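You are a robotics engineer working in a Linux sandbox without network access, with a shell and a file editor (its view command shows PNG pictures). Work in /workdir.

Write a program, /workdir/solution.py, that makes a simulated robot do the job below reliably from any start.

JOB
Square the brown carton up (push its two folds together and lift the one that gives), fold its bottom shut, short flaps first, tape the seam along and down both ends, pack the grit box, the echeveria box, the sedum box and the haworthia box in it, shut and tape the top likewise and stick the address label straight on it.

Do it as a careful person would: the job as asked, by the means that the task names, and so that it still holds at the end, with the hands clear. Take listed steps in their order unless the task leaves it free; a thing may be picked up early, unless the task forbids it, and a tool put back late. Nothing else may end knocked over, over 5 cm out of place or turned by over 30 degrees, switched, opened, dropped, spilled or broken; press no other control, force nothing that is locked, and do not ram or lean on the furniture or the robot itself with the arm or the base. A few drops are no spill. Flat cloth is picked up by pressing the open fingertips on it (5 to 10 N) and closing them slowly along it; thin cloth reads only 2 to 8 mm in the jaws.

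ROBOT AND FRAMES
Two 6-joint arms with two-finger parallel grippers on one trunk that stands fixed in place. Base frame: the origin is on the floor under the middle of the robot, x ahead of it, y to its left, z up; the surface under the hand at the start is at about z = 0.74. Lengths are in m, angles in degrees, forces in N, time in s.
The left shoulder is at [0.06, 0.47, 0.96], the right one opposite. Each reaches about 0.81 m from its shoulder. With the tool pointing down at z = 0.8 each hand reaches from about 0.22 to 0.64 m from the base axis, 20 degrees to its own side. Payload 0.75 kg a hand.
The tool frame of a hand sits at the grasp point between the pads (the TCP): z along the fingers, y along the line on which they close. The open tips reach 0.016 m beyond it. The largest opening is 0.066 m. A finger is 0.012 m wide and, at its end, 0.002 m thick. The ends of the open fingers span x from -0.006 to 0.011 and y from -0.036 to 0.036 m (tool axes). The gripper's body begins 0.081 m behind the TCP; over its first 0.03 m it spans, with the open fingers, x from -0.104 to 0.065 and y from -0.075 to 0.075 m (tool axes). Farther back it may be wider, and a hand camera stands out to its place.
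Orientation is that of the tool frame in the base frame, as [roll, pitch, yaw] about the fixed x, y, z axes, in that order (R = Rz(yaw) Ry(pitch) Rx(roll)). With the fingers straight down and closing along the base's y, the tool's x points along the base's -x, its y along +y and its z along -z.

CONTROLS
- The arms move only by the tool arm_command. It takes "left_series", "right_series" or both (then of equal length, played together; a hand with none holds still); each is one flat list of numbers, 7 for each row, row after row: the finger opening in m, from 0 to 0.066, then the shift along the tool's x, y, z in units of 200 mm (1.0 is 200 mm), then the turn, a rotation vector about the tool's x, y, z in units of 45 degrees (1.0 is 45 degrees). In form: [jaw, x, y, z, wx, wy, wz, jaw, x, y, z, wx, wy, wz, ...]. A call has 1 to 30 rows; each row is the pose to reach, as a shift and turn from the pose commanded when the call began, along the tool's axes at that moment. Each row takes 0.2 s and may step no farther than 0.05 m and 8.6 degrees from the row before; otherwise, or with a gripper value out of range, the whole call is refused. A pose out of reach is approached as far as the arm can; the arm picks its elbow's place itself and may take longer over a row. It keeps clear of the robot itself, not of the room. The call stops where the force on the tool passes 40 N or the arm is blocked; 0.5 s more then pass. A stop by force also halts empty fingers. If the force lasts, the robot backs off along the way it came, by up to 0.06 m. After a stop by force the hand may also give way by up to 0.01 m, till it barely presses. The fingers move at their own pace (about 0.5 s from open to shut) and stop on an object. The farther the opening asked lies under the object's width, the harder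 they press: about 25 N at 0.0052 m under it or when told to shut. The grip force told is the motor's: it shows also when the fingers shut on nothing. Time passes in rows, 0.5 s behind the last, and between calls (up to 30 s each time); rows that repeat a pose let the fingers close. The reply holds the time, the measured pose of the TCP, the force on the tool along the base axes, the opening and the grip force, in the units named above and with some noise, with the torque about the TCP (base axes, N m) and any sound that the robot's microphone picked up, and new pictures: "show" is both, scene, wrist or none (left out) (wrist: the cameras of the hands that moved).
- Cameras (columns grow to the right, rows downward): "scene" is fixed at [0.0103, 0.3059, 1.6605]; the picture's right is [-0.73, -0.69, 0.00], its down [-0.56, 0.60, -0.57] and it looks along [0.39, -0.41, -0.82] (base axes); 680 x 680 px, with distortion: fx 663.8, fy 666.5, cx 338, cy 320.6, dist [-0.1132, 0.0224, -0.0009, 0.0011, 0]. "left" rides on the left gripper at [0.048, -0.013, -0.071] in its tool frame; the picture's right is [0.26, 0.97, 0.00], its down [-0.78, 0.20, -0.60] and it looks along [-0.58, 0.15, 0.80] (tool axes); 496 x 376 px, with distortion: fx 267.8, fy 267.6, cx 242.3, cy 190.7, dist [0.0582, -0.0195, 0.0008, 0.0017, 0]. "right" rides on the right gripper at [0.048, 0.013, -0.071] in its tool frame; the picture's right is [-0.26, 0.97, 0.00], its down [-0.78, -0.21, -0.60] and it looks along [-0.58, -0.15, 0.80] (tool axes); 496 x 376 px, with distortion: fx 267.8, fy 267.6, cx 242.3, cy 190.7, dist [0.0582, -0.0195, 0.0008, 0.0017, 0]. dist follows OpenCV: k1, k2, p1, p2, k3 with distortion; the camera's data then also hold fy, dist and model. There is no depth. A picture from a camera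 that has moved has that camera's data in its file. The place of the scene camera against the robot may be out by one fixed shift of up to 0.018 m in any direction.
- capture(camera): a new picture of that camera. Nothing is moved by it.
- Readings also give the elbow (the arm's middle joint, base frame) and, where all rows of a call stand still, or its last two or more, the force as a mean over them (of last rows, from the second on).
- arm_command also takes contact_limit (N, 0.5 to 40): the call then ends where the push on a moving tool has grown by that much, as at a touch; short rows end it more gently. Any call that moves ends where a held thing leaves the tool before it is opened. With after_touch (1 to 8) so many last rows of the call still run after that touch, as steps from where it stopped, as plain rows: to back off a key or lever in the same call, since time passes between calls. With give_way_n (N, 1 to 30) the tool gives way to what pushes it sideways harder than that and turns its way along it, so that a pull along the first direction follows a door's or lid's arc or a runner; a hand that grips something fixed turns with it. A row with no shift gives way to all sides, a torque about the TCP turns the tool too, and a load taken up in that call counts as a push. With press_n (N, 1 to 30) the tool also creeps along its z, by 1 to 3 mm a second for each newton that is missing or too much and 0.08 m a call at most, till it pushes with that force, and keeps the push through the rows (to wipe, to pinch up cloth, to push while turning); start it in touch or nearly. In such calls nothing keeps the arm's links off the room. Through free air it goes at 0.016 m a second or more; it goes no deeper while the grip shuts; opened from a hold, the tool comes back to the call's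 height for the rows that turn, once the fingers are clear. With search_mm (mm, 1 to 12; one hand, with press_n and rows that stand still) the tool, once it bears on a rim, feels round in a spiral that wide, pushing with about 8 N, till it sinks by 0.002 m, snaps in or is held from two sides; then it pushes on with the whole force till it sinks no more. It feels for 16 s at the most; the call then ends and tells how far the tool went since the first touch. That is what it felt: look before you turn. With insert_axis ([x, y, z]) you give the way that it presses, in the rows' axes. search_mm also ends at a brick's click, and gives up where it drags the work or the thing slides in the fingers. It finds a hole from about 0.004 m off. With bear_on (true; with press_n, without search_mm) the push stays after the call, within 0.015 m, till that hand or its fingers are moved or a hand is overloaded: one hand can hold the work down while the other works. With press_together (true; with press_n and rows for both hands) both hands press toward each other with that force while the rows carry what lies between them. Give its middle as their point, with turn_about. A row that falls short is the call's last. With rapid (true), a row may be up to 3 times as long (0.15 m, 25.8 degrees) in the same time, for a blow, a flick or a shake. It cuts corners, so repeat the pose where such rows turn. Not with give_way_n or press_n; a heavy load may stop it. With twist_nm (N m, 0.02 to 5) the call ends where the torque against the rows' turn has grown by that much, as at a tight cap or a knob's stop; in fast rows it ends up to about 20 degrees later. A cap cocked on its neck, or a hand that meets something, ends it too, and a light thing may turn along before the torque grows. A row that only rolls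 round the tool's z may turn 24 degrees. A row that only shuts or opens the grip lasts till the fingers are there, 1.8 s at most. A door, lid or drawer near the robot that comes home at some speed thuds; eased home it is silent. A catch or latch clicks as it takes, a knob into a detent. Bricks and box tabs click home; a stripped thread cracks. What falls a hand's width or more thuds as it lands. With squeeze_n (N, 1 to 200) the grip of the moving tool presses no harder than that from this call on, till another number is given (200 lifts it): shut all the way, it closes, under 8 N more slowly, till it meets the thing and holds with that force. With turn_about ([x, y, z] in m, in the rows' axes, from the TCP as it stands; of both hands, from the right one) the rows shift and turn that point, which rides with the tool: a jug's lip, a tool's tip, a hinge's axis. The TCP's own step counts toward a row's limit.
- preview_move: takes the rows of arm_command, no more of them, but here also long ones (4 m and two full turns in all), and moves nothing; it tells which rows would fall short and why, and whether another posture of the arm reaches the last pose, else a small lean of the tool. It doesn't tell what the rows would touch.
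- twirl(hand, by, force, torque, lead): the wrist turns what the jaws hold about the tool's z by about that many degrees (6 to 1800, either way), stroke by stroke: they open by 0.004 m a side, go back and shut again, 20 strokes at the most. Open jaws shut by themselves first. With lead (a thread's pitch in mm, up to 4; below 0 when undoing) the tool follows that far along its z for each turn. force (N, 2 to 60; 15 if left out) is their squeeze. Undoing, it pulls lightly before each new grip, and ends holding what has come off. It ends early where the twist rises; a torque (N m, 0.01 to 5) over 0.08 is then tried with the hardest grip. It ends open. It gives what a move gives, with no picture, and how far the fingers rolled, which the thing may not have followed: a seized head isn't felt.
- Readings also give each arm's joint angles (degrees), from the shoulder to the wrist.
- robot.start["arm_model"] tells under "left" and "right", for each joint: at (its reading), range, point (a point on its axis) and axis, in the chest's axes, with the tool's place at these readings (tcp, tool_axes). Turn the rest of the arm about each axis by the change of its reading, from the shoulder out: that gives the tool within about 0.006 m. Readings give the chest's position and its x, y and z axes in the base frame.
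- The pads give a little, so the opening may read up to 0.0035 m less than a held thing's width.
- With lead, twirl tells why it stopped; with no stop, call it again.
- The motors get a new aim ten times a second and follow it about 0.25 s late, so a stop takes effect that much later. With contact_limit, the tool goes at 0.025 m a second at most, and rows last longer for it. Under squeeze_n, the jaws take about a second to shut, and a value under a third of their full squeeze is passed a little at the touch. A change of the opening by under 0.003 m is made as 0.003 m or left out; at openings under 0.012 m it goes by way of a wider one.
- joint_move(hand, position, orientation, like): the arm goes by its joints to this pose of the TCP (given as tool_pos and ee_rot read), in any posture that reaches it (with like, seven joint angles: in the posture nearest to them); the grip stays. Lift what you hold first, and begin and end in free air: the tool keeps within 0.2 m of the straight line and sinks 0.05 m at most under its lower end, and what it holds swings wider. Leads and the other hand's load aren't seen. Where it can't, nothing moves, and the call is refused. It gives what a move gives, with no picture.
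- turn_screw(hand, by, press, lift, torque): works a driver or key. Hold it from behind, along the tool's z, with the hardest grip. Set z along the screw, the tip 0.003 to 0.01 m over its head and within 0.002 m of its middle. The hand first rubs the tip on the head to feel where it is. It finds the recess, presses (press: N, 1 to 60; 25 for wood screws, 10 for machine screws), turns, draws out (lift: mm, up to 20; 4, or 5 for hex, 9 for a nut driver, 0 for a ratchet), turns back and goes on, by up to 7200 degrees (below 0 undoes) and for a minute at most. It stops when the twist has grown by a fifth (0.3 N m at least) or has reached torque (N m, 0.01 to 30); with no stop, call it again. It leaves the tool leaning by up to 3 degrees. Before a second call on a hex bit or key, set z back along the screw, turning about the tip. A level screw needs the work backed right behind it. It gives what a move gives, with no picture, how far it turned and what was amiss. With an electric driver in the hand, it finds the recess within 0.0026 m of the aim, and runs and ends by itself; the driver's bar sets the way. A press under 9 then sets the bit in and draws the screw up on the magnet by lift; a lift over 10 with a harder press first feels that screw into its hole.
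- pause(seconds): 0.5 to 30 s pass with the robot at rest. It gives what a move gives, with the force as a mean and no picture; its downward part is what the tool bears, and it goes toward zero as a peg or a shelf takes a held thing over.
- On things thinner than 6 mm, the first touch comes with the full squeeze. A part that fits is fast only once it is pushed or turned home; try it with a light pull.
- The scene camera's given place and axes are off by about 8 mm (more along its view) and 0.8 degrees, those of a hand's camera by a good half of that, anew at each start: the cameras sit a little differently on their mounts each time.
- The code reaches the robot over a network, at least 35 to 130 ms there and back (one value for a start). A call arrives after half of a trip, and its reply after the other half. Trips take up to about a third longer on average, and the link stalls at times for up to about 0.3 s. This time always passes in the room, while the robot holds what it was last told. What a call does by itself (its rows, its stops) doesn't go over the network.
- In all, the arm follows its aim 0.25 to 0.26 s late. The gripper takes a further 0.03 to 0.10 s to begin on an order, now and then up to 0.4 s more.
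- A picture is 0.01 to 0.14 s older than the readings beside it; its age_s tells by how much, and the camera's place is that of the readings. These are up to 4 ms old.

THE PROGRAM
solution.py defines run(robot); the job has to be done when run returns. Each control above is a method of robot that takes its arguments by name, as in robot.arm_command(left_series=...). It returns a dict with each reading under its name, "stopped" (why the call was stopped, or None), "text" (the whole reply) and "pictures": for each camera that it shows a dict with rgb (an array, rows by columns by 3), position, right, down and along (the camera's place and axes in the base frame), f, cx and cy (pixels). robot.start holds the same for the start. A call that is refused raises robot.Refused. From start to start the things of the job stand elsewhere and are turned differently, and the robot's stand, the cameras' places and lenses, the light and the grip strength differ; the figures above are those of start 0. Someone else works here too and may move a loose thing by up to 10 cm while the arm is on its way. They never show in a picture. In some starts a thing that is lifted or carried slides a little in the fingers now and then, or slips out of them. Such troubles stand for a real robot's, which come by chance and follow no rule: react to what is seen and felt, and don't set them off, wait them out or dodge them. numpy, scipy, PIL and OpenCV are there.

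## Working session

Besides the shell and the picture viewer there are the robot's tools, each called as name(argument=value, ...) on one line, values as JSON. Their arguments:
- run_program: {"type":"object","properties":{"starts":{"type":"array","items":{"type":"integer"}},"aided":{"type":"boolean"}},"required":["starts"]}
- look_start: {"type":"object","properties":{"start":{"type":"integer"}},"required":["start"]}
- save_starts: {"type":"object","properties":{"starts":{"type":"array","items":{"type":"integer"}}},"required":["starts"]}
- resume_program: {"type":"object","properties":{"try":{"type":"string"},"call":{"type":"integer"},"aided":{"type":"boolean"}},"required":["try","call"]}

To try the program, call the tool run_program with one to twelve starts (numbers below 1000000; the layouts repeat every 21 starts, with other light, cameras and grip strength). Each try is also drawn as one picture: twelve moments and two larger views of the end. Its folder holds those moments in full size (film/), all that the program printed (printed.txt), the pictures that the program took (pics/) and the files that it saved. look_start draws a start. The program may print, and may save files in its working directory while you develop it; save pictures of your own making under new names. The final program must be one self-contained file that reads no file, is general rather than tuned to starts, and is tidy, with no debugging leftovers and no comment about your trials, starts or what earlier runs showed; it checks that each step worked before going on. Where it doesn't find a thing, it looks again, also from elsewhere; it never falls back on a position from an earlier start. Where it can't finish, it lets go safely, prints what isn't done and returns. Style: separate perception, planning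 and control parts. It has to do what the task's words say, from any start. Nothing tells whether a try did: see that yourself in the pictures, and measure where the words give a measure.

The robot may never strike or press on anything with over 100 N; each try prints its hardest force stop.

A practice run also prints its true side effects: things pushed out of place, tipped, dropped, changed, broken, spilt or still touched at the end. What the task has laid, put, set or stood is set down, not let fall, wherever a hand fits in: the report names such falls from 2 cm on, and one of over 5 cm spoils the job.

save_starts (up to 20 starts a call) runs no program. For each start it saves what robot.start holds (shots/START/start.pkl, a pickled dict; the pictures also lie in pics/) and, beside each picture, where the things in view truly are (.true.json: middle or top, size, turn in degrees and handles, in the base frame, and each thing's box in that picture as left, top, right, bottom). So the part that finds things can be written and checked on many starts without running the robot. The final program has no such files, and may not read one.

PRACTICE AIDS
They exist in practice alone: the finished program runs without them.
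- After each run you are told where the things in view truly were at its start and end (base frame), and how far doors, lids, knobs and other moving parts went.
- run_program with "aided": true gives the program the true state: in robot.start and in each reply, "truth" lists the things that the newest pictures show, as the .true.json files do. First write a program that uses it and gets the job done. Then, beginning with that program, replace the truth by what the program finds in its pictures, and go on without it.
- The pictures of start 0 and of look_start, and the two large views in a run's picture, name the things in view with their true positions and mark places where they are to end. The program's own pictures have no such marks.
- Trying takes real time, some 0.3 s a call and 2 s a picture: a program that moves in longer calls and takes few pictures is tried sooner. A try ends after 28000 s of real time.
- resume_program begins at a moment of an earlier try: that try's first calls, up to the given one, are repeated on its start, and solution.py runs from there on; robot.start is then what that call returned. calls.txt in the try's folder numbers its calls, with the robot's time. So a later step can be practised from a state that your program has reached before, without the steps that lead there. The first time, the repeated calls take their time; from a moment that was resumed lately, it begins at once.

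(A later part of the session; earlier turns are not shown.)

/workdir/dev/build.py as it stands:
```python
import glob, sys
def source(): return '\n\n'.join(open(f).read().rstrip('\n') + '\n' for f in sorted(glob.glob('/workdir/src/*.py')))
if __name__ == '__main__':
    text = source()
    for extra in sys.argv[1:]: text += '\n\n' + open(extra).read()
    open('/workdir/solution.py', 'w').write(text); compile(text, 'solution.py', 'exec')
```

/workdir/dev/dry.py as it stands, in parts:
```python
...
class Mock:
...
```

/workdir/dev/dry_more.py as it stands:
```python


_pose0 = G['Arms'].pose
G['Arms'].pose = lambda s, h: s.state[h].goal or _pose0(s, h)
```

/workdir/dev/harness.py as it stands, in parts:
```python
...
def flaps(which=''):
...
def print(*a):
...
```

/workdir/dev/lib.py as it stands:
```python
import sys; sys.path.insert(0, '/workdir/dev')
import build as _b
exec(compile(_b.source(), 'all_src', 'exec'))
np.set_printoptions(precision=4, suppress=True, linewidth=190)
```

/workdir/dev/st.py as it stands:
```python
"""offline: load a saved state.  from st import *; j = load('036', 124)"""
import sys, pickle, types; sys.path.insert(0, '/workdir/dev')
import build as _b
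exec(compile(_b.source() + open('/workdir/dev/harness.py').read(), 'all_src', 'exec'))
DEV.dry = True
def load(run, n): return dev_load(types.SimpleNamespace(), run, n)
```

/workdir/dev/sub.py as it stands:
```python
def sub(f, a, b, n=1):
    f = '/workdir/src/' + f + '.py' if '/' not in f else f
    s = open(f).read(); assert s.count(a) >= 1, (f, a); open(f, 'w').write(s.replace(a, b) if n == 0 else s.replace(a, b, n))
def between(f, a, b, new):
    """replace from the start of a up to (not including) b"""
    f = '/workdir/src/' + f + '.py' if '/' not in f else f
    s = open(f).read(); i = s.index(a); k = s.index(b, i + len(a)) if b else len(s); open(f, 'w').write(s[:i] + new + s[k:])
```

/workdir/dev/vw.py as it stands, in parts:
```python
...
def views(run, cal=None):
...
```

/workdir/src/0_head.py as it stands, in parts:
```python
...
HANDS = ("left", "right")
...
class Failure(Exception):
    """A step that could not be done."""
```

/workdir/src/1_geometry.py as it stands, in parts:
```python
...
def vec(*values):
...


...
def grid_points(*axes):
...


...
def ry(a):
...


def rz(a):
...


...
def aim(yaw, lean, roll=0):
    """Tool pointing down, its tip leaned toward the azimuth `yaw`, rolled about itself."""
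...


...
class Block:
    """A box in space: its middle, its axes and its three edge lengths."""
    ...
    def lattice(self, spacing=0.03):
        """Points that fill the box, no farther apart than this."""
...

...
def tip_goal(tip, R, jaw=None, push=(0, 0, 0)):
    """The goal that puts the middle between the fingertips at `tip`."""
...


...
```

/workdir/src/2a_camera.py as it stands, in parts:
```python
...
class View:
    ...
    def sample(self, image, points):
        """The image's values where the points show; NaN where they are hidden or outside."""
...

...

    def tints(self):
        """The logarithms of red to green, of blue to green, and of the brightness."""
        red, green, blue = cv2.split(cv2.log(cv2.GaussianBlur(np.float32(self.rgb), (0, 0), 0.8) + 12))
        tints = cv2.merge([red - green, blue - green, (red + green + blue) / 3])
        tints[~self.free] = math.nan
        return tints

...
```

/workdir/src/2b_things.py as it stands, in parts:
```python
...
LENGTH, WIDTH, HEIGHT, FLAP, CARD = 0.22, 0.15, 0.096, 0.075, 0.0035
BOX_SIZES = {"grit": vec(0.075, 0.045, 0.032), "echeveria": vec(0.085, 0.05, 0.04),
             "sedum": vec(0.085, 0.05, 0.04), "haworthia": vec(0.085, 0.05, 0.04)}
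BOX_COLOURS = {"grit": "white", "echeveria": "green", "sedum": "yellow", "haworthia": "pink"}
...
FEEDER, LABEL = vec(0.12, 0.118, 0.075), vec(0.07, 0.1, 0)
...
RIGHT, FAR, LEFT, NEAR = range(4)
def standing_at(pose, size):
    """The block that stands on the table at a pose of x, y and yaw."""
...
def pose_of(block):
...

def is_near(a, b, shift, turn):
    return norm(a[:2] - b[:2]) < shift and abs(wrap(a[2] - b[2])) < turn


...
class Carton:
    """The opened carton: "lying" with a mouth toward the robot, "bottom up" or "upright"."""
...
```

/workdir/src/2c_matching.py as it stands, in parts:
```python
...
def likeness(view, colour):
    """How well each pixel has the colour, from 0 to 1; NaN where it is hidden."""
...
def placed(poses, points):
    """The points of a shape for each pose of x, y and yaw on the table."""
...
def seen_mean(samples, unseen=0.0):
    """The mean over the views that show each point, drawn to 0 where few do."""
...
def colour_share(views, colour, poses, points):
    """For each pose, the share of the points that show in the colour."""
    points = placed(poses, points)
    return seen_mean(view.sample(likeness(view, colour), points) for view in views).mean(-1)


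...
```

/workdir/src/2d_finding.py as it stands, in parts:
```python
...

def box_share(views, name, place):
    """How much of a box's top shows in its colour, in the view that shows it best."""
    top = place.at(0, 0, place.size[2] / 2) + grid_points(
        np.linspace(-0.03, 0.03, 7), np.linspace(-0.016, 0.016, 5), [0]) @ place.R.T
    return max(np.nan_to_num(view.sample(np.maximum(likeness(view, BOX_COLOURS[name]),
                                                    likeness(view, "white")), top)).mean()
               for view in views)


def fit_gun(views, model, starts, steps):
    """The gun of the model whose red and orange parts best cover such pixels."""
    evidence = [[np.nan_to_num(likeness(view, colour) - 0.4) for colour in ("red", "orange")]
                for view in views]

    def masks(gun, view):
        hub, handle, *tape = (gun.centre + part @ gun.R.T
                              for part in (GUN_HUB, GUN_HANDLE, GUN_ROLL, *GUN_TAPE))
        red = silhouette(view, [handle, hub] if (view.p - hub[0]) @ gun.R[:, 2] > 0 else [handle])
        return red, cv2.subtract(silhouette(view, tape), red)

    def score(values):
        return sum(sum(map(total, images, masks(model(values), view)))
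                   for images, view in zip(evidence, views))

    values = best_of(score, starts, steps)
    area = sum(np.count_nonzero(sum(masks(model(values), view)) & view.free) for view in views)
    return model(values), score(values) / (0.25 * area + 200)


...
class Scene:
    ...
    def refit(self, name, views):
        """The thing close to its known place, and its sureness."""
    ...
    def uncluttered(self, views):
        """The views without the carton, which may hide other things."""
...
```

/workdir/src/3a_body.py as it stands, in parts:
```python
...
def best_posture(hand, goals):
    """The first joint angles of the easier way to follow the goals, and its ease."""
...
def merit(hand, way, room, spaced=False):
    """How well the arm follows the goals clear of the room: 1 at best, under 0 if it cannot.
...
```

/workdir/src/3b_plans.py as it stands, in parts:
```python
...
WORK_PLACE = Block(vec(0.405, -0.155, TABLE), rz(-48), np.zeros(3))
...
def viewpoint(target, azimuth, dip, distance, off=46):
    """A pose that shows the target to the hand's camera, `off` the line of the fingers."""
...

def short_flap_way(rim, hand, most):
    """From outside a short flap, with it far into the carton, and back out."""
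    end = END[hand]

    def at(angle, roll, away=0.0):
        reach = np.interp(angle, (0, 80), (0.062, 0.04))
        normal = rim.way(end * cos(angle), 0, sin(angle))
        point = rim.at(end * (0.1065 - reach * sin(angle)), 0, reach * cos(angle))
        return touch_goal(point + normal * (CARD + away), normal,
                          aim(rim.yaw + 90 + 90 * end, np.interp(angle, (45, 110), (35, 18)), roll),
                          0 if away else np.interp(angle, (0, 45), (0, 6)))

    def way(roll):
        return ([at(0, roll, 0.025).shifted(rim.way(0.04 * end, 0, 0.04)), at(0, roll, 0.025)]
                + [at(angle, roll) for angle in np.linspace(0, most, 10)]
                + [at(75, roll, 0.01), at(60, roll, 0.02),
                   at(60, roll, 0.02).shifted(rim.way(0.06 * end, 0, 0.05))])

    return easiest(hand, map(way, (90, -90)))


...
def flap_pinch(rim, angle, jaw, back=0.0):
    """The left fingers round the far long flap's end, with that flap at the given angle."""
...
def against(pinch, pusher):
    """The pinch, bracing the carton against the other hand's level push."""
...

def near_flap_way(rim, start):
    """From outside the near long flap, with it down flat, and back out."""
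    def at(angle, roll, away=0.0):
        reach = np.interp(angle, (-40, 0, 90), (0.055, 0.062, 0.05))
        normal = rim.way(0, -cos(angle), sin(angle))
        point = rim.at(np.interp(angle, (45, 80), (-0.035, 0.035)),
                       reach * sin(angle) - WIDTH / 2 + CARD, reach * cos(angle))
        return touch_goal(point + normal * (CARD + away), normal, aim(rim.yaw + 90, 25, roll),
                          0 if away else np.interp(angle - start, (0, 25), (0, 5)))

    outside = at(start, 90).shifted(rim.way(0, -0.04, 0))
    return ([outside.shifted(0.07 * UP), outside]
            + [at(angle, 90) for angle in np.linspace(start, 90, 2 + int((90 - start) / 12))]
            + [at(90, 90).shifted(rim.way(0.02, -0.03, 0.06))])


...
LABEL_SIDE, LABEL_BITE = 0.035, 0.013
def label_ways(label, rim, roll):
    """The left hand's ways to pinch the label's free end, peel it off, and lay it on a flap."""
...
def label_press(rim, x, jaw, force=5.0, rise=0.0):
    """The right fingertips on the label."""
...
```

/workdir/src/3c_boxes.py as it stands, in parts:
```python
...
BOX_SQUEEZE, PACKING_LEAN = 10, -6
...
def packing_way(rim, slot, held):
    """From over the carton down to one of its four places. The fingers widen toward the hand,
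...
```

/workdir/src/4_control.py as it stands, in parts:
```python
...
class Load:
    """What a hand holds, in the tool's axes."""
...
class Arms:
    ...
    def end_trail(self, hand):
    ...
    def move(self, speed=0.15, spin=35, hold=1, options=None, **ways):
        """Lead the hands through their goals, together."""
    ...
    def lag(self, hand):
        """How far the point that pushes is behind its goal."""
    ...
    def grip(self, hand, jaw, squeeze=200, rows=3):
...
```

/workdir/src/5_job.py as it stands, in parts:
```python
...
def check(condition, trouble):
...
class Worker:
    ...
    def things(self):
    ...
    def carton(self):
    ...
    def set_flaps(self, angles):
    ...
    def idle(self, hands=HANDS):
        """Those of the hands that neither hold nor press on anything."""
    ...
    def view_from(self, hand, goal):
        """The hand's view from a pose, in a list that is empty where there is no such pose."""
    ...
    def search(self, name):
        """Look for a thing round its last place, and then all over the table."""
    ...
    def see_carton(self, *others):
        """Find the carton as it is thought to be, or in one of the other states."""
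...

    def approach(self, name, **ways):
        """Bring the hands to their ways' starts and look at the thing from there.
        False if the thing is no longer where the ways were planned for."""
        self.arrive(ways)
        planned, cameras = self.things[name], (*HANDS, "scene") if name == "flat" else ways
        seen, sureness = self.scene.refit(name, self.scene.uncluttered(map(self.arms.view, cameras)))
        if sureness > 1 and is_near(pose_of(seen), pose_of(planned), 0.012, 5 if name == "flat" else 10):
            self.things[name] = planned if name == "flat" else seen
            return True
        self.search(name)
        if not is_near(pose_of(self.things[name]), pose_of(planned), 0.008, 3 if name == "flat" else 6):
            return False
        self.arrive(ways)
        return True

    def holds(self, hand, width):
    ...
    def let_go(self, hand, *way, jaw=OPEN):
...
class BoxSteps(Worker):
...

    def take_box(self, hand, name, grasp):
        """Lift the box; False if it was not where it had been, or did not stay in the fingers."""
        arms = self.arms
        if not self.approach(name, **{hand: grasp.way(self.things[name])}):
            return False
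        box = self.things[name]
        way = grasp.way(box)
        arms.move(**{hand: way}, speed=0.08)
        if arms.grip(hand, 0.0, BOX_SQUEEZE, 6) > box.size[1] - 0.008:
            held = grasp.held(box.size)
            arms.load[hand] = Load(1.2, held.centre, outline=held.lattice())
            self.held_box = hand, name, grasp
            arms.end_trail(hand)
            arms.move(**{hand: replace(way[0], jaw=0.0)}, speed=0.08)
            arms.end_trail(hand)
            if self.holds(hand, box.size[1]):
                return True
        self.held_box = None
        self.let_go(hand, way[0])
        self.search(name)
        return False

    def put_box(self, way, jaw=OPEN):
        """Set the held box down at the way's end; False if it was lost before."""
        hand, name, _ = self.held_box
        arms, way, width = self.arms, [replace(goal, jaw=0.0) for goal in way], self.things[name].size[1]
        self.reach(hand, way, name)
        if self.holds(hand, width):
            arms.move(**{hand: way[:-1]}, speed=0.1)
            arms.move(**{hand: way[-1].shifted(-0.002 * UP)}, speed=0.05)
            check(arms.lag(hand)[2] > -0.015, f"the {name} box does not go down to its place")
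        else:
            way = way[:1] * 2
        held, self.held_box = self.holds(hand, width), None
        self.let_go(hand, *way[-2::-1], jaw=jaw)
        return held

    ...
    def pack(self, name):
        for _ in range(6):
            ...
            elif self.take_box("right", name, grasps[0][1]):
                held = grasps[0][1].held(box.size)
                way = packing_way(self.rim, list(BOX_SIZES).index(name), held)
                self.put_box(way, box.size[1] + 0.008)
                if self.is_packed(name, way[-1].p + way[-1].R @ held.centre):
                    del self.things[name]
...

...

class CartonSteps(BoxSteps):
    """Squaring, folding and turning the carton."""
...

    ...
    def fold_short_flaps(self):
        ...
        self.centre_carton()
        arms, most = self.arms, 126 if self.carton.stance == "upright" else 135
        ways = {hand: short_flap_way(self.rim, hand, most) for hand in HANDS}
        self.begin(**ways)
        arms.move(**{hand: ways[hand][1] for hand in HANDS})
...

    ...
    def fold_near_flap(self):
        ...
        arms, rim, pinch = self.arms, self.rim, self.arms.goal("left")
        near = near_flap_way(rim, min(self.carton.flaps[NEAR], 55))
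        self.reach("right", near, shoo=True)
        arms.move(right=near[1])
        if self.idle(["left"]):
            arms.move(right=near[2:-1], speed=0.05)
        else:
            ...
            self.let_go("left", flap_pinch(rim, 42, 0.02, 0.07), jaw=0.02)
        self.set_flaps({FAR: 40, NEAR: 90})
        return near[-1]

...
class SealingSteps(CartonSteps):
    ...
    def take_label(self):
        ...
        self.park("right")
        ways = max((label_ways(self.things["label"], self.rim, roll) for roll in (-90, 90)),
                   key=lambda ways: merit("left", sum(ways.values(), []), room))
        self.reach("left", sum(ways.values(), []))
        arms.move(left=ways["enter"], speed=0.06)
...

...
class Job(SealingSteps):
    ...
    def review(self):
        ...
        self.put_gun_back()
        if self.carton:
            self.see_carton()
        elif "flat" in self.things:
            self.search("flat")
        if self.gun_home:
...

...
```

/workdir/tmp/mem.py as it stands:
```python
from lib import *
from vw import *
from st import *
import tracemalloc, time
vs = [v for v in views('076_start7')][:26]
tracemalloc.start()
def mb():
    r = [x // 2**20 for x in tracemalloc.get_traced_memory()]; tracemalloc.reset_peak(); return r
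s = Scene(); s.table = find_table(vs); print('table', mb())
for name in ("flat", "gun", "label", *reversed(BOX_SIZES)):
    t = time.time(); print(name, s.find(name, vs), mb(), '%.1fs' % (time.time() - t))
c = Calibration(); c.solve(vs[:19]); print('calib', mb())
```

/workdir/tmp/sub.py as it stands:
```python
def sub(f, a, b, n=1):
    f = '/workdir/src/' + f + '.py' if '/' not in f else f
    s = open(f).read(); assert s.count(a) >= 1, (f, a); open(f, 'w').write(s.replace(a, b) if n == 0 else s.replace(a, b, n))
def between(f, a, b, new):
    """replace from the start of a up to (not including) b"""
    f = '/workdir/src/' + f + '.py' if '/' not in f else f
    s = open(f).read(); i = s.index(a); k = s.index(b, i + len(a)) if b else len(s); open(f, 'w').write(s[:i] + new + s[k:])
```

```bash
cd /workdir && cp -r src old/src_ctx11 && ./py - <<'E'
from sub import *
between('3b_plans', 'def label_ways(', 'def label_press(', '''def label_ways(label, rim, roll, twist):
    """The left hand's ways to pinch the label's free end, peel it off, and lay it on a flap.
    The fingers come at that end askew by the twist."""
    R = aim(twist, 76, roll)

    def at_feeder(back, rise, jaw):
        return tip_goal(label.at(0, LABEL_BITE - 0.05 - back, rise), label.R @ rz(90) @ R, jaw)

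    def at_carton(back, rise, dip, jaw=0.0):
        return tip_goal(rim.at(LABEL_BITE - 0.05 - back, LABEL_SIDE, CARD + rise),
                        rim.R @ ry(dip - 14) @ R, jaw)

    return {"enter": [at_feeder(0.05, 0.03, 0.035), at_feeder(0.03, 0.002, 0.035),
                      at_feeder(0, 0.001, 0.035)],
            "peel": [at_feeder(0.004, 0.015, 0.0), at_feeder(0.025, 0.045, 0.0),
                     at_feeder(0.07, 0.11, 0.0)],
            "bring": [at_carton(0, 0.085, 8)],
            "lay": [at_carton(-0.002, 0.035, 8), at_carton(0, 0.007, 22)],
            "leave": [at_carton(0, 0.008, 24, 0.008), at_carton(0.03, 0.012, 24, 0.008),
                      at_carton(0.07, 0.06, 24, 0.008)]}


''')
E
cat > tmp/lab.py <<'E'
from lib import *
import glob, json
T = {}
for s in range(21):
    for f in glob.glob('/workdir/shots/%d/**/*.true.json' % s, recursive=True):
        d = json.load(open(f)); d = d if isinstance(d, list) else d.get('things', d)
        for t in d: T.setdefault(s, {})[t['name']] = t
for s in T:
    t = T[s].get('address label')
    if not t: print(s, 'no label'); continue
    label = Block(vec(*t['centre']), rz(t['yaw']), LABEL); out = []
    for twist in (0, -10, -20, -30, 10):
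        m = []
        for pose in (pose_of(WORK_PLACE), pose_of(WORK_PLACE) + (0.015, -0.015, 7), pose_of(WORK_PLACE) + (0.0, -0.015, -7)):
            rim = Carton('upright', pose).rim
            m.append(max(best_posture('left', sum(label_ways(label, rim, roll, twist).values(), []))[1] for roll in (-90, 90)))
        out.append('%d:%s' % (twist, np.round(np.clip(m, -99, 99)).astype(int)))
    print(s, t['centre'][:2], t['yaw'], *out)
E
./py tmp/lab.py | sed 's/  */ /g'
```

```text
0 [0.637, 0.081] -108.0 0:[13 13 10] -10:[12 11 11] -20:[15 10 15] -30:[14 14 13] 10:[11 11 11]
1 [0.642, 0.065] -70.0 0:[-99 -99 -99] -10:[-5 -5 -5] -20:[2 2 2] -30:[7 7 7] 10:[-99 -99 -99]
2 [0.673, 0.179] -77.0 0:[7 7 7] -10:[11 11 11] -20:[14 10 14] -30:[16 16 13] 10:[2 2 2]
3 [0.607, 0.055] -91.0 0:[7 7 7] -10:[11 11 11] -20:[14 10 14] -30:[15 15 13] 10:[2 2 2]
4 [0.611, 0.143] -92.0 0:[15 15 10] -10:[12 11 11] -20:[16 10 16] -30:[18 17 13] 10:[13 12 13]
5 [0.628, 0.12] -90.0 0:[12 12 10] -10:[12 11 11] -20:[16 10 16] -30:[18 17 13] 10:[8 8 8]
6 [0.662, 0.095] -79.0 0:[-1 -1 -1] -10:[5 5 5] -20:[8 8 8] -30:[11 11 11] 10:[-12 -12 -12]
7 [0.627, 0.104] -83.0 0:[7 7 7] -10:[11 11 11] -20:[14 10 14] -30:[16 16 13] 10:[1 1 1]
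8 [0.628, 0.12] -90.0 0:[12 12 10] -10:[12 11 11] -20:[16 10 16] -30:[18 17 13] 10:[8 8 8]
9 [0.623, 0.072] -100.0 0:[12 12 10] -10:[12 11 11] -20:[15 10 15] -30:[15 15 13] 10:[8 8 8]
10 [0.667, 0.105] -87.0 0:[5 5 5] -10:[9 9 9] -20:[11 10 11] -30:[13 13 13] 10:[-1 -1 -1]
11 [0.562, 0.193] -103.0 0:[15 15 10] -10:[12 11 11] -20:[16 10 16] -30:[18 17 13] 10:[17 12 16]
12 [0.629, 0.142] -68.0 0:[2 2 2] -10:[7 7 7] -20:[12 10 12] -30:[15 15 13] 10:[-7 -7 -7]
13 [0.578, 0.07] -90.0 0:[11 11 10] -10:[12 11 11] -20:[16 10 16] -30:[18 17 13] 10:[6 6 6]
14 [0.669, 0.128] -74.0 0:[-1 -1 -1] -10:[5 5 5] -20:[9 9 9] -30:[12 12 12] 10:[-12 -12 -12]
15 [0.628, 0.07] -90.0 0:[6 6 6] -10:[10 10 10] -20:[13 10 13] -30:[14 14 13] 10:[1 1 1]
16 [0.646, 0.071] -68.0 0:[-99 -99 -99] -10:[-6 -6 -6] -20:[1 1 1] -30:[6 6 6] 10:[-99 -99 -99]
17 [0.667, 0.208] -62.0 0:[1 1 1] -10:[7 7 7] -20:[11 10 11] -30:[14 14 13] 10:[-8 -8 -8]
18 [0.632, 0.138] -81.0 0:[9 9 9] -10:[12 11 11] -20:[16 10 16] -30:[17 17 13] 10:[4 4 4]
19 [0.628, 0.07] -90.0 0:[6 6 6] -10:[10 10 10] -20:[13 10 13] -30:[14 14 13] 10:[1 1 1]
```

```bash
cd /workdir && ./py - <<'E'
from sub import *
sub('5_job', '''        ways = max((label_ways(self.things["label"], self.rim, roll) for roll in (-90, 90)),
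                   key=lambda ways: merit("left", sum(ways.values(), []), room))
''', '''        ways = max((label_ways(self.things["label"], self.rim, roll, twist)
                    for twist in (0, -10, -20, -30, -40) for roll in (-90, 90)),
                   key=lambda ways: min(merit("left", sum(ways.values(), []), room), 0.5))
''')
# short flaps
sub('5_job', '''        arms, most = self.arms, 126 if self.carton.stance == "upright" else 135
        ways = {hand: short_flap_way(self.rim, hand, most) for hand in HANDS}
''', '''        arms, ways = self.arms, {hand: short_flap_way(self.rim, hand) for hand in HANDS}
''')
sub('3b_plans', 'def short_flap_way(rim, hand, most):', 'def short_flap_way(rim, hand):')
sub('3b_plans', '[at(angle, roll) for angle in np.linspace(0, most, 10)]', '[at(angle, roll) for angle in np.linspace(0, 135, 10)]')
# near flap
sub('3b_plans', '''def near_flap_way(rim, start):
    """From outside the near long flap, with it down flat, and back out."""''', '''def near_flap_way(rim, start, braced):
    """From outside the near long flap, with it down flat, and back out.
    Where the left hand braces the carton, the push begins on that side."""''')
sub('3b_plans', 'np.interp(angle, (45, 80), (-0.035, 0.035))', 'np.interp(angle, (45, 80), (-0.035 if braced else 0.035, 0.035))')
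sub('5_job', '''        near = near_flap_way(rim, min(self.carton.flaps[NEAR], 55))
''', '''        braced = not self.idle(["left"])
        near = near_flap_way(rim, min(self.carton.flaps[NEAR], 55), braced)
''')
between('5_job', '''        if self.idle(["left"]):
            arms.move(right=near[2:-1], speed=0.05)''', '        self.set_flaps({FAR: 40, NEAR: 90})', '''        if braced:
            arms.move(right=near[2:-1], left=[against(pinch, goal) for goal in near[2:-1]], speed=0.05)
            arms.move(left=flap_pinch(rim, 42, 0.0), spin=20)
            self.let_go("left", flap_pinch(rim, 42, 0.02, 0.07), jaw=0.02)
        else:
            arms.move(right=near[2:-1], speed=0.05)
''')
# boxes
between('5_job', '    def take_box(', '    def put_box(', '''    def surround(self, hand, name, grasp):
        """Bring the open fingers down round the box; False if it is no longer there."""
        arms = self.arms
        for last in (False, True):
            if not self.approach(name, **{hand: grasp.way(self.things[name])}):
                break
            way = grasp.way(self.things[name])
            arms.move(**{hand: way}, speed=0.08)
            if arms.lag(hand)[2] > -0.012 and (last or self.shows_at(name, [arms.view(hand)])):
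                return True
            arms.move(**{hand: way[0]}, speed=0.08)
        return False

    def take_box(self, hand, name, grasp):
        """Lift the box; False if it was not where it had been, or did not stay in the fingers."""
        if not self.surround(hand, name, grasp):
            return False
        arms, box = self.arms, self.things[name]
        above, opening = grasp.way(box)[0], arms.grip(hand, 0.0, BOX_SQUEEZE, 6)
        if opening > box.size[1] - 0.008:
            held = grasp.held(box.size)
            arms.load[hand] = Load(1.2, held.centre, outline=held.lattice())
            self.held_box = hand, name, grasp
            arms.end_trail(hand)
            arms.move(**{hand: replace(above, jaw=0.0)}, speed=0.08)
            arms.end_trail(hand)
            if self.holds(hand, box.size[1]):
                return True
        elif abs(opening - box.size[2]) < 0.004:
            self.things[name] = on_its_side(box)
        self.held_box = None
        self.let_go(hand, above)
        self.search(name)
        return False

''')
sub('5_job', '''        seen, sureness = self.scene.refit(name, self.scene.uncluttered(map(self.arms.view, cameras)))
        if sureness > 1 and is_near(pose_of(seen), pose_of(planned), 0.012, 5 if name == "flat" else 10):
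            self.things[name] = planned if name == "flat" else seen
''', '''        if seen := self.shows_at(name, map(self.arms.view, cameras)):
            self.things[name] = planned if name == "flat" else seen
''')
sub('5_job', '''    def approach(self, name, **ways):''', '''    def shows_at(self, name, views):
        """The thing as the views show it at its known place; None if they do not."""
        seen, sureness = self.scene.refit(name, self.scene.uncluttered(views))
        stayed = is_near(pose_of(seen), pose_of(self.things[name]), 0.012, 5 if name == "flat" else 10)
        return seen if sureness > 1 and stayed else None

    def approach(self, name, **ways):''')
between('5_job', '''                held = grasps[0][1].held(box.size)
                way = packing_way''', 'class CartonSteps', '''                way = packing_way(self.rim, list(BOX_SIZES).index(name), grasps[0][1].held(box.size))
                if self.is_packed(name, self.put_box(way, box.size[1] + 0.008)):
                    del self.things[name]
                    return
        raise Failure(f"the {name} box could not be packed")

    def is_packed(self, name, set_down):
        """Whether the box shows in the carton, or was set down there and shows nowhere else."""
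        above = viewpoint(self.rim.at(0, 0, -0.05), self.rim.yaw + 90, 82, 0.28, 24)
        if (box_share(self.arms.view("right"), name, self.rim) > 0.35
                or box_share(*self.view_from("right", above), name, self.rim) > 0.3):
            return True
        try:
            self.search(name)
        except Failure:
            check(set_down, f"the {name} box is lost")
            return True
        return False


''')
between('2d_finding', 'def box_share(', 'def fit_gun(', '''def box_share(view, name, rim):
    """How much of a box's top shows in its colour inside the carton, whose card warms the light."""
    top = grid_points(np.linspace(-0.03, 0.03, 7), np.linspace(-0.016, 0.016, 5),
                      [CARD + BOX_SIZES[name][2]])
    poses = [(*rim.at(x, y, 0)[:2], rim.yaw + turn) for x, y, turn
             in grid_points(np.linspace(-0.06, 0.06, 9), np.linspace(-0.045, 0.045, 7), (0, 90))]
    shown = likeness(view.tinted((0.06, -0.04)), BOX_COLOURS[name])
    return np.nan_to_num(view.sample(shown, placed(poses, top))).mean(-1).max()


''')
sub('2a_camera', '''    def tints(self):''', '''    def tinted(self, cast):
        """A copy with this further cast taken out."""
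        view = copy.copy(self)
        view.colours, view.maps = self.colours - np.float32([*cast, 0]), {}
        return view

    def tints(self):''')
sub('2b_things', '''def is_near(a, b''', '''def on_its_side(box):
    return standing_at(pose_of(box), box.size[[0, 2, 1]])


def is_near(a, b''')
sub('2c_matching', '''    points = placed(poses, points)
    return seen_mean(view.sample(likeness(view, colour), points) for view in views).mean(-1)
''', '''    def share(spots):
        return seen_mean(view.sample(likeness(view, colour), spots) for view in views).mean(-1)

    poses = np.reshape(poses, (-1, 3))
    return np.concatenate([share(placed(poses[k:k + 10000], points)) for k in range(0, len(poses), 10000)])
''')
E
cat > tmp/pk.py <<'E'
from vw import *
import sys
R = {}
for run in sys.argv[1:]:
    V = views(run)
    for v in V:
        if v.meta['tag'] != 'is_packed': continue
        name = v.meta['stage'].split()[2]; rim = load(run + '/', v.meta['n']).rim; k = list(BOX_SIZES).index(name)
        R.setdefault('in ' + name, []).append(box_share(v, name, rim))
        for other in list(BOX_SIZES)[k + 1:]: R.setdefault('not ' + other, []).append(box_share(v, other, rim))
for k in sorted(R): print(k, ' '.join('%d' % (100 * x) for x in sorted(R[k])))
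E
./py tmp/pk.py 076_start1 076_start4 076_start7 076_start8 076_start9 076_start10 076_start11 075_start2 075_start5 075_start6 075_start20; ./py tmp/mem.py
```

```text
800 in echeveria 16 34 42 45 47 49 54 55 55 60 62
800 in grit 37 45 46 69 70 77 80 84 84 85 90
800 in haworthia 46 62 70 71 71 72 75 76 77
800 in sedum 47 51 52 58 59 64 67 67 71 72 72 74 74 75 79 79 80 86
800 not echeveria 0 0 0 0 0 0 0 0 0 0 0
800 not haworthia 3 3 3 3 3 3 3 3 4 4 4 4 4 4 4 4 4 4 4 4 4 4 4 4 4 4 4 4 4 4 4 4 4 4 5 5 5 5 5 6
800 not sedum 3 4 4 4 4 4 5 6 6 6 7 10 10 11 12 12 12 14 15 15 16 24
0 table [82, 91]
0 flat True [118, 139] 1.6s
0 gun True [140, 154] 2.0s
0 label True [160, 175] 4.8s
0 haworthia True [196, 203] 5.2s
0 sedum True [212, 226] 4.8s
0 echeveria True [222, 239] 4.7s
0 grit True [222, 235] 4.2s
0 calib [222, 254]
```

```bash
cd /workdir && ./py - <<'E'
from sub import *
sub('2d_finding', '''    shown = likeness(view.tinted((0.06, -0.04)), BOX_COLOURS[name])
''', '''    shown = np.maximum(*(likeness(lit, BOX_COLOURS[name]) for lit in (view, view.tinted((0.06, -0.01)))))
''')
sub('5_job', '''        if (box_share(self.arms.view("right"), name, self.rim) > 0.35
                or box_share(*self.view_from("right", above), name, self.rim) > 0.3):''', '''        if (box_share(self.arms.view("right"), name, self.rim) > 0.4
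                or box_share(*self.view_from("right", above), name, self.rim) > 0.33):''')
E
./py tmp/pk.py 076_start1 076_start4 076_start7 076_start8 076_start9 076_start10 076_start11 075_start2 075_start5 075_start6 075_start20; cat dev/dry.py | head -150
```

```text
800 in echeveria 67 69 72 75 75 76 79 81 81 81 82
800 in grit 55 65 68 68 69 69 70 70 73 74 85
800 in haworthia 62 70 74 77 78 80 81 83 84
800 in sedum 53 58 59 64 65 71 71 76 76 77 77 78 80 80 80 80 84 87
800 not echeveria 0 0 0 0 0 0 0 0 0 0 0
800 not haworthia 2 2 2 2 3 3 3 3 3 3 3 3 3 3 3 3 3 3 3 3 3 3 3 3 3 3 3 3 3 4 4 4 4 4 4 4 4 4 5 5
800 not sedum 4 5 5 6 6 6 6 8 8 9 10 17 17 17 17 18 18 19 19 22 29 31
"""run solution.py against an ideal mock robot (catches errors and reach failures)"""
import sys; sys.path.insert(0, '/workdir/dev')
import runpy, os, sys, pickle, numpy as np, io, contextlib
from scipy.spatial.transform import Rotation
os.makedirs('/tmp/dry', exist_ok=True); os.chdir('/tmp/dry')
G = runpy.run_path('/workdir/solution.py'); G = G['run'].__globals__
START = pickle.load(open('/workdir/shots/13/start.pkl', 'rb'))
class Mock:
    class Refused(Exception): pass
    start = START; width = 0.021
    def arms(s):
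        r = G['DEV'].root; return getattr(r, 'arms', r)
    def out(s, h, p, R, jaw, near):
        q = G['inverse_near'](h, p, R, near)
        if q is None: print('   MOCK: out of reach', h, p); q = near
        return {h + '_tool_pos': list(p), h + '_ee_rot': list(Rotation.from_matrix(R).as_euler('xyz', True)), h + '_joint angles': list(np.insert(q, 2, 0)), h + '_grip_width': jaw or s.width}
    def arm_command(s, **k):
        r = {'stopped': None}; a = s.arms()
        if 'squeeze_n' in k: s.width = 0.0465 if k['squeeze_n'] < 100 else 0.021
        for h in ('left', 'right'):
            if h + '_series' in k:
                rows = np.reshape(k[h + '_series'], (-1, 7)); st = a.state[h].sent; q = a.read_joints(h); assert len(rows) <= 30
                for row in rows:
                    p, R = st.p + st.R @ row[1:4] * 0.2, st.R @ G['turned'](row[4:] * 45); o = s.out(h, p, R, row[0], q); q = np.delete(o[h + '_joint angles'], 2)
                r.update(o)
        s.check(r)
        return r
    def check(s, r):
        a = s.arms(); q = {h: np.delete(r.get(h + '_joint angles', a.reading[h + '_joint angles']), 2) + a.calibration.offsets(h) for h in ('left', 'right')}
        L, R = (G['body_spheres'](h, q[h], a.state[h].sent.jaw) for h in q); g = (G['cdist'](L[0], R[0]) - L[1][:, None] - R[1]).min()
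        if g < 0.03: print('   MOCK: arms %.0f mm apart after call' % (g * 1000), G['DEV'].n + 1)
    def joint_move(s, hand, position, orientation, like):
        return dict(s.out(hand, np.array(position), Rotation.from_euler('xyz', orientation, True).as_matrix(), s.arms().opening(hand), np.delete(like, 2)), stopped=None)
    def capture(s, camera): return {'pictures': START['pictures'], 'stopped': None}
    def pause(s, seconds): return {'stopped': None}
G['DEV'].dry = True; G['Calibration'].solve = G['Calibration'].balance = lambda *a: True
Block, vec = G['Block'], G['vec']
TH = {k: Block(*b) for k, b in pickle.load(open('/workdir/tmp/gauged.pkl', 'rb'))[int(sys.argv[1]) if sys.argv[1:] else 13].items()}
G['find_table'] = lambda v: Block(vec(0.6, -0.2, 0.24), np.eye(3), vec(0.7, 1.3, 1))
def find(s, name, views, reach=None): s.things.setdefault(name, TH[name]); return True
G['Scene'].find = find; G['Scene'].refit = lambda s, name, views: (s.things[name], 2); G['Scene'].update = lambda *a: None
G['Scene'].uncluttered = lambda s, v: list(v); G['find_carton'] = lambda v, c, *a, **k: (c, 2); G['find_held_gun'] = lambda v, t, h: (h, 2)
G['tape_share'] = G['box_share'] = lambda *a: 1; G['find_label'] = lambda v, p, h: (Block(vec(0, 0, 0), G['rz'](p[len(p) // 2][2]), G['LABEL']), 2); G['CardCover'].__init__ = lambda *a: None; G['CardCover'].score = lambda *a: 0
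exec(open('/workdir/dev/dry_more.py').read())
G['run'](Mock()); print('dry run ok, calls up to', G['DEV'].n)
```

```bash
cd /workdir && ./py - <<'E'
from sub import *
sub('5_job', '''        if (box_share(self.arms.view("right"), name, self.rim) > 0.4
                or box_share(*self.view_from("right", above), name, self.rim) > 0.33):''', '''        if (box_share(self.arms.view("right"), name, self.rim) > 0.42
                or box_share(*self.view_from("right", above), name, self.rim) > 0.42):''')
sub('5_job', '''        if self.carton:
            self.see_carton()
        elif''', '''        if self.carton:
            stood = Carton("bottom up", pose_of(WORK_PLACE), self.carton.skew)
            self.see_carton(*[stood] * (self.carton.stance == "lying"))
        elif''')
E
cat dev/dry_more.py; cp dev/dry_more.py tmp/dry_more_keep.py
cat >> dev/dry_more.py <<'E'
_ac = Mock.arm_command; Mock.slips = 0
def _slip(s, **k):
    r = _ac(s, **k); a = s.arms()
    for h in ('left', 'right'):
        if h + '_series' in k and a.load[h].weight and 'squeeze_n' not in k and not s.__dict__.get('done' + str((a.load[h].weight, h))):
            s.__dict__['done' + str((a.load[h].weight, h))] = 1; s.width = 0.0
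            r['stopped'] = 'stopped in row 3 (%s hand): the held thing left the tool' % h; r[h + '_grip_width'] = 0.0
    return r
Mock.arm_command = _slip
E
./go 19 14; cp tmp/dry_more_keep.py dev/dry_more.py; ./go 5 3
```

```text
_pose0 = G['Arms'].pose
G['Arms'].pose = lambda s, h: s.state[h].goal or _pose0(s, h)
148 Could not square the carton up: a move was stopped: stopped in row 3 (left hand): the held thing left the tool.
364 Could not shut and tape the bottom: a move was stopped: stopped in row 3 (right hand): the held thing left the tool.
368 While backing out, the tape gun has left the hand.
   MOCK: arms 24 mm apart after call 447
498 Could not pack the grit box: a move was stopped: stopped in row 3 (right hand): the held thing left the tool.
852 ALL DONE
852 end at call 852 real 24 s
dry run ok, calls up to 852
771 ALL DONE
771 end at call 771 real 20 s
dry run ok, calls up to 771
```

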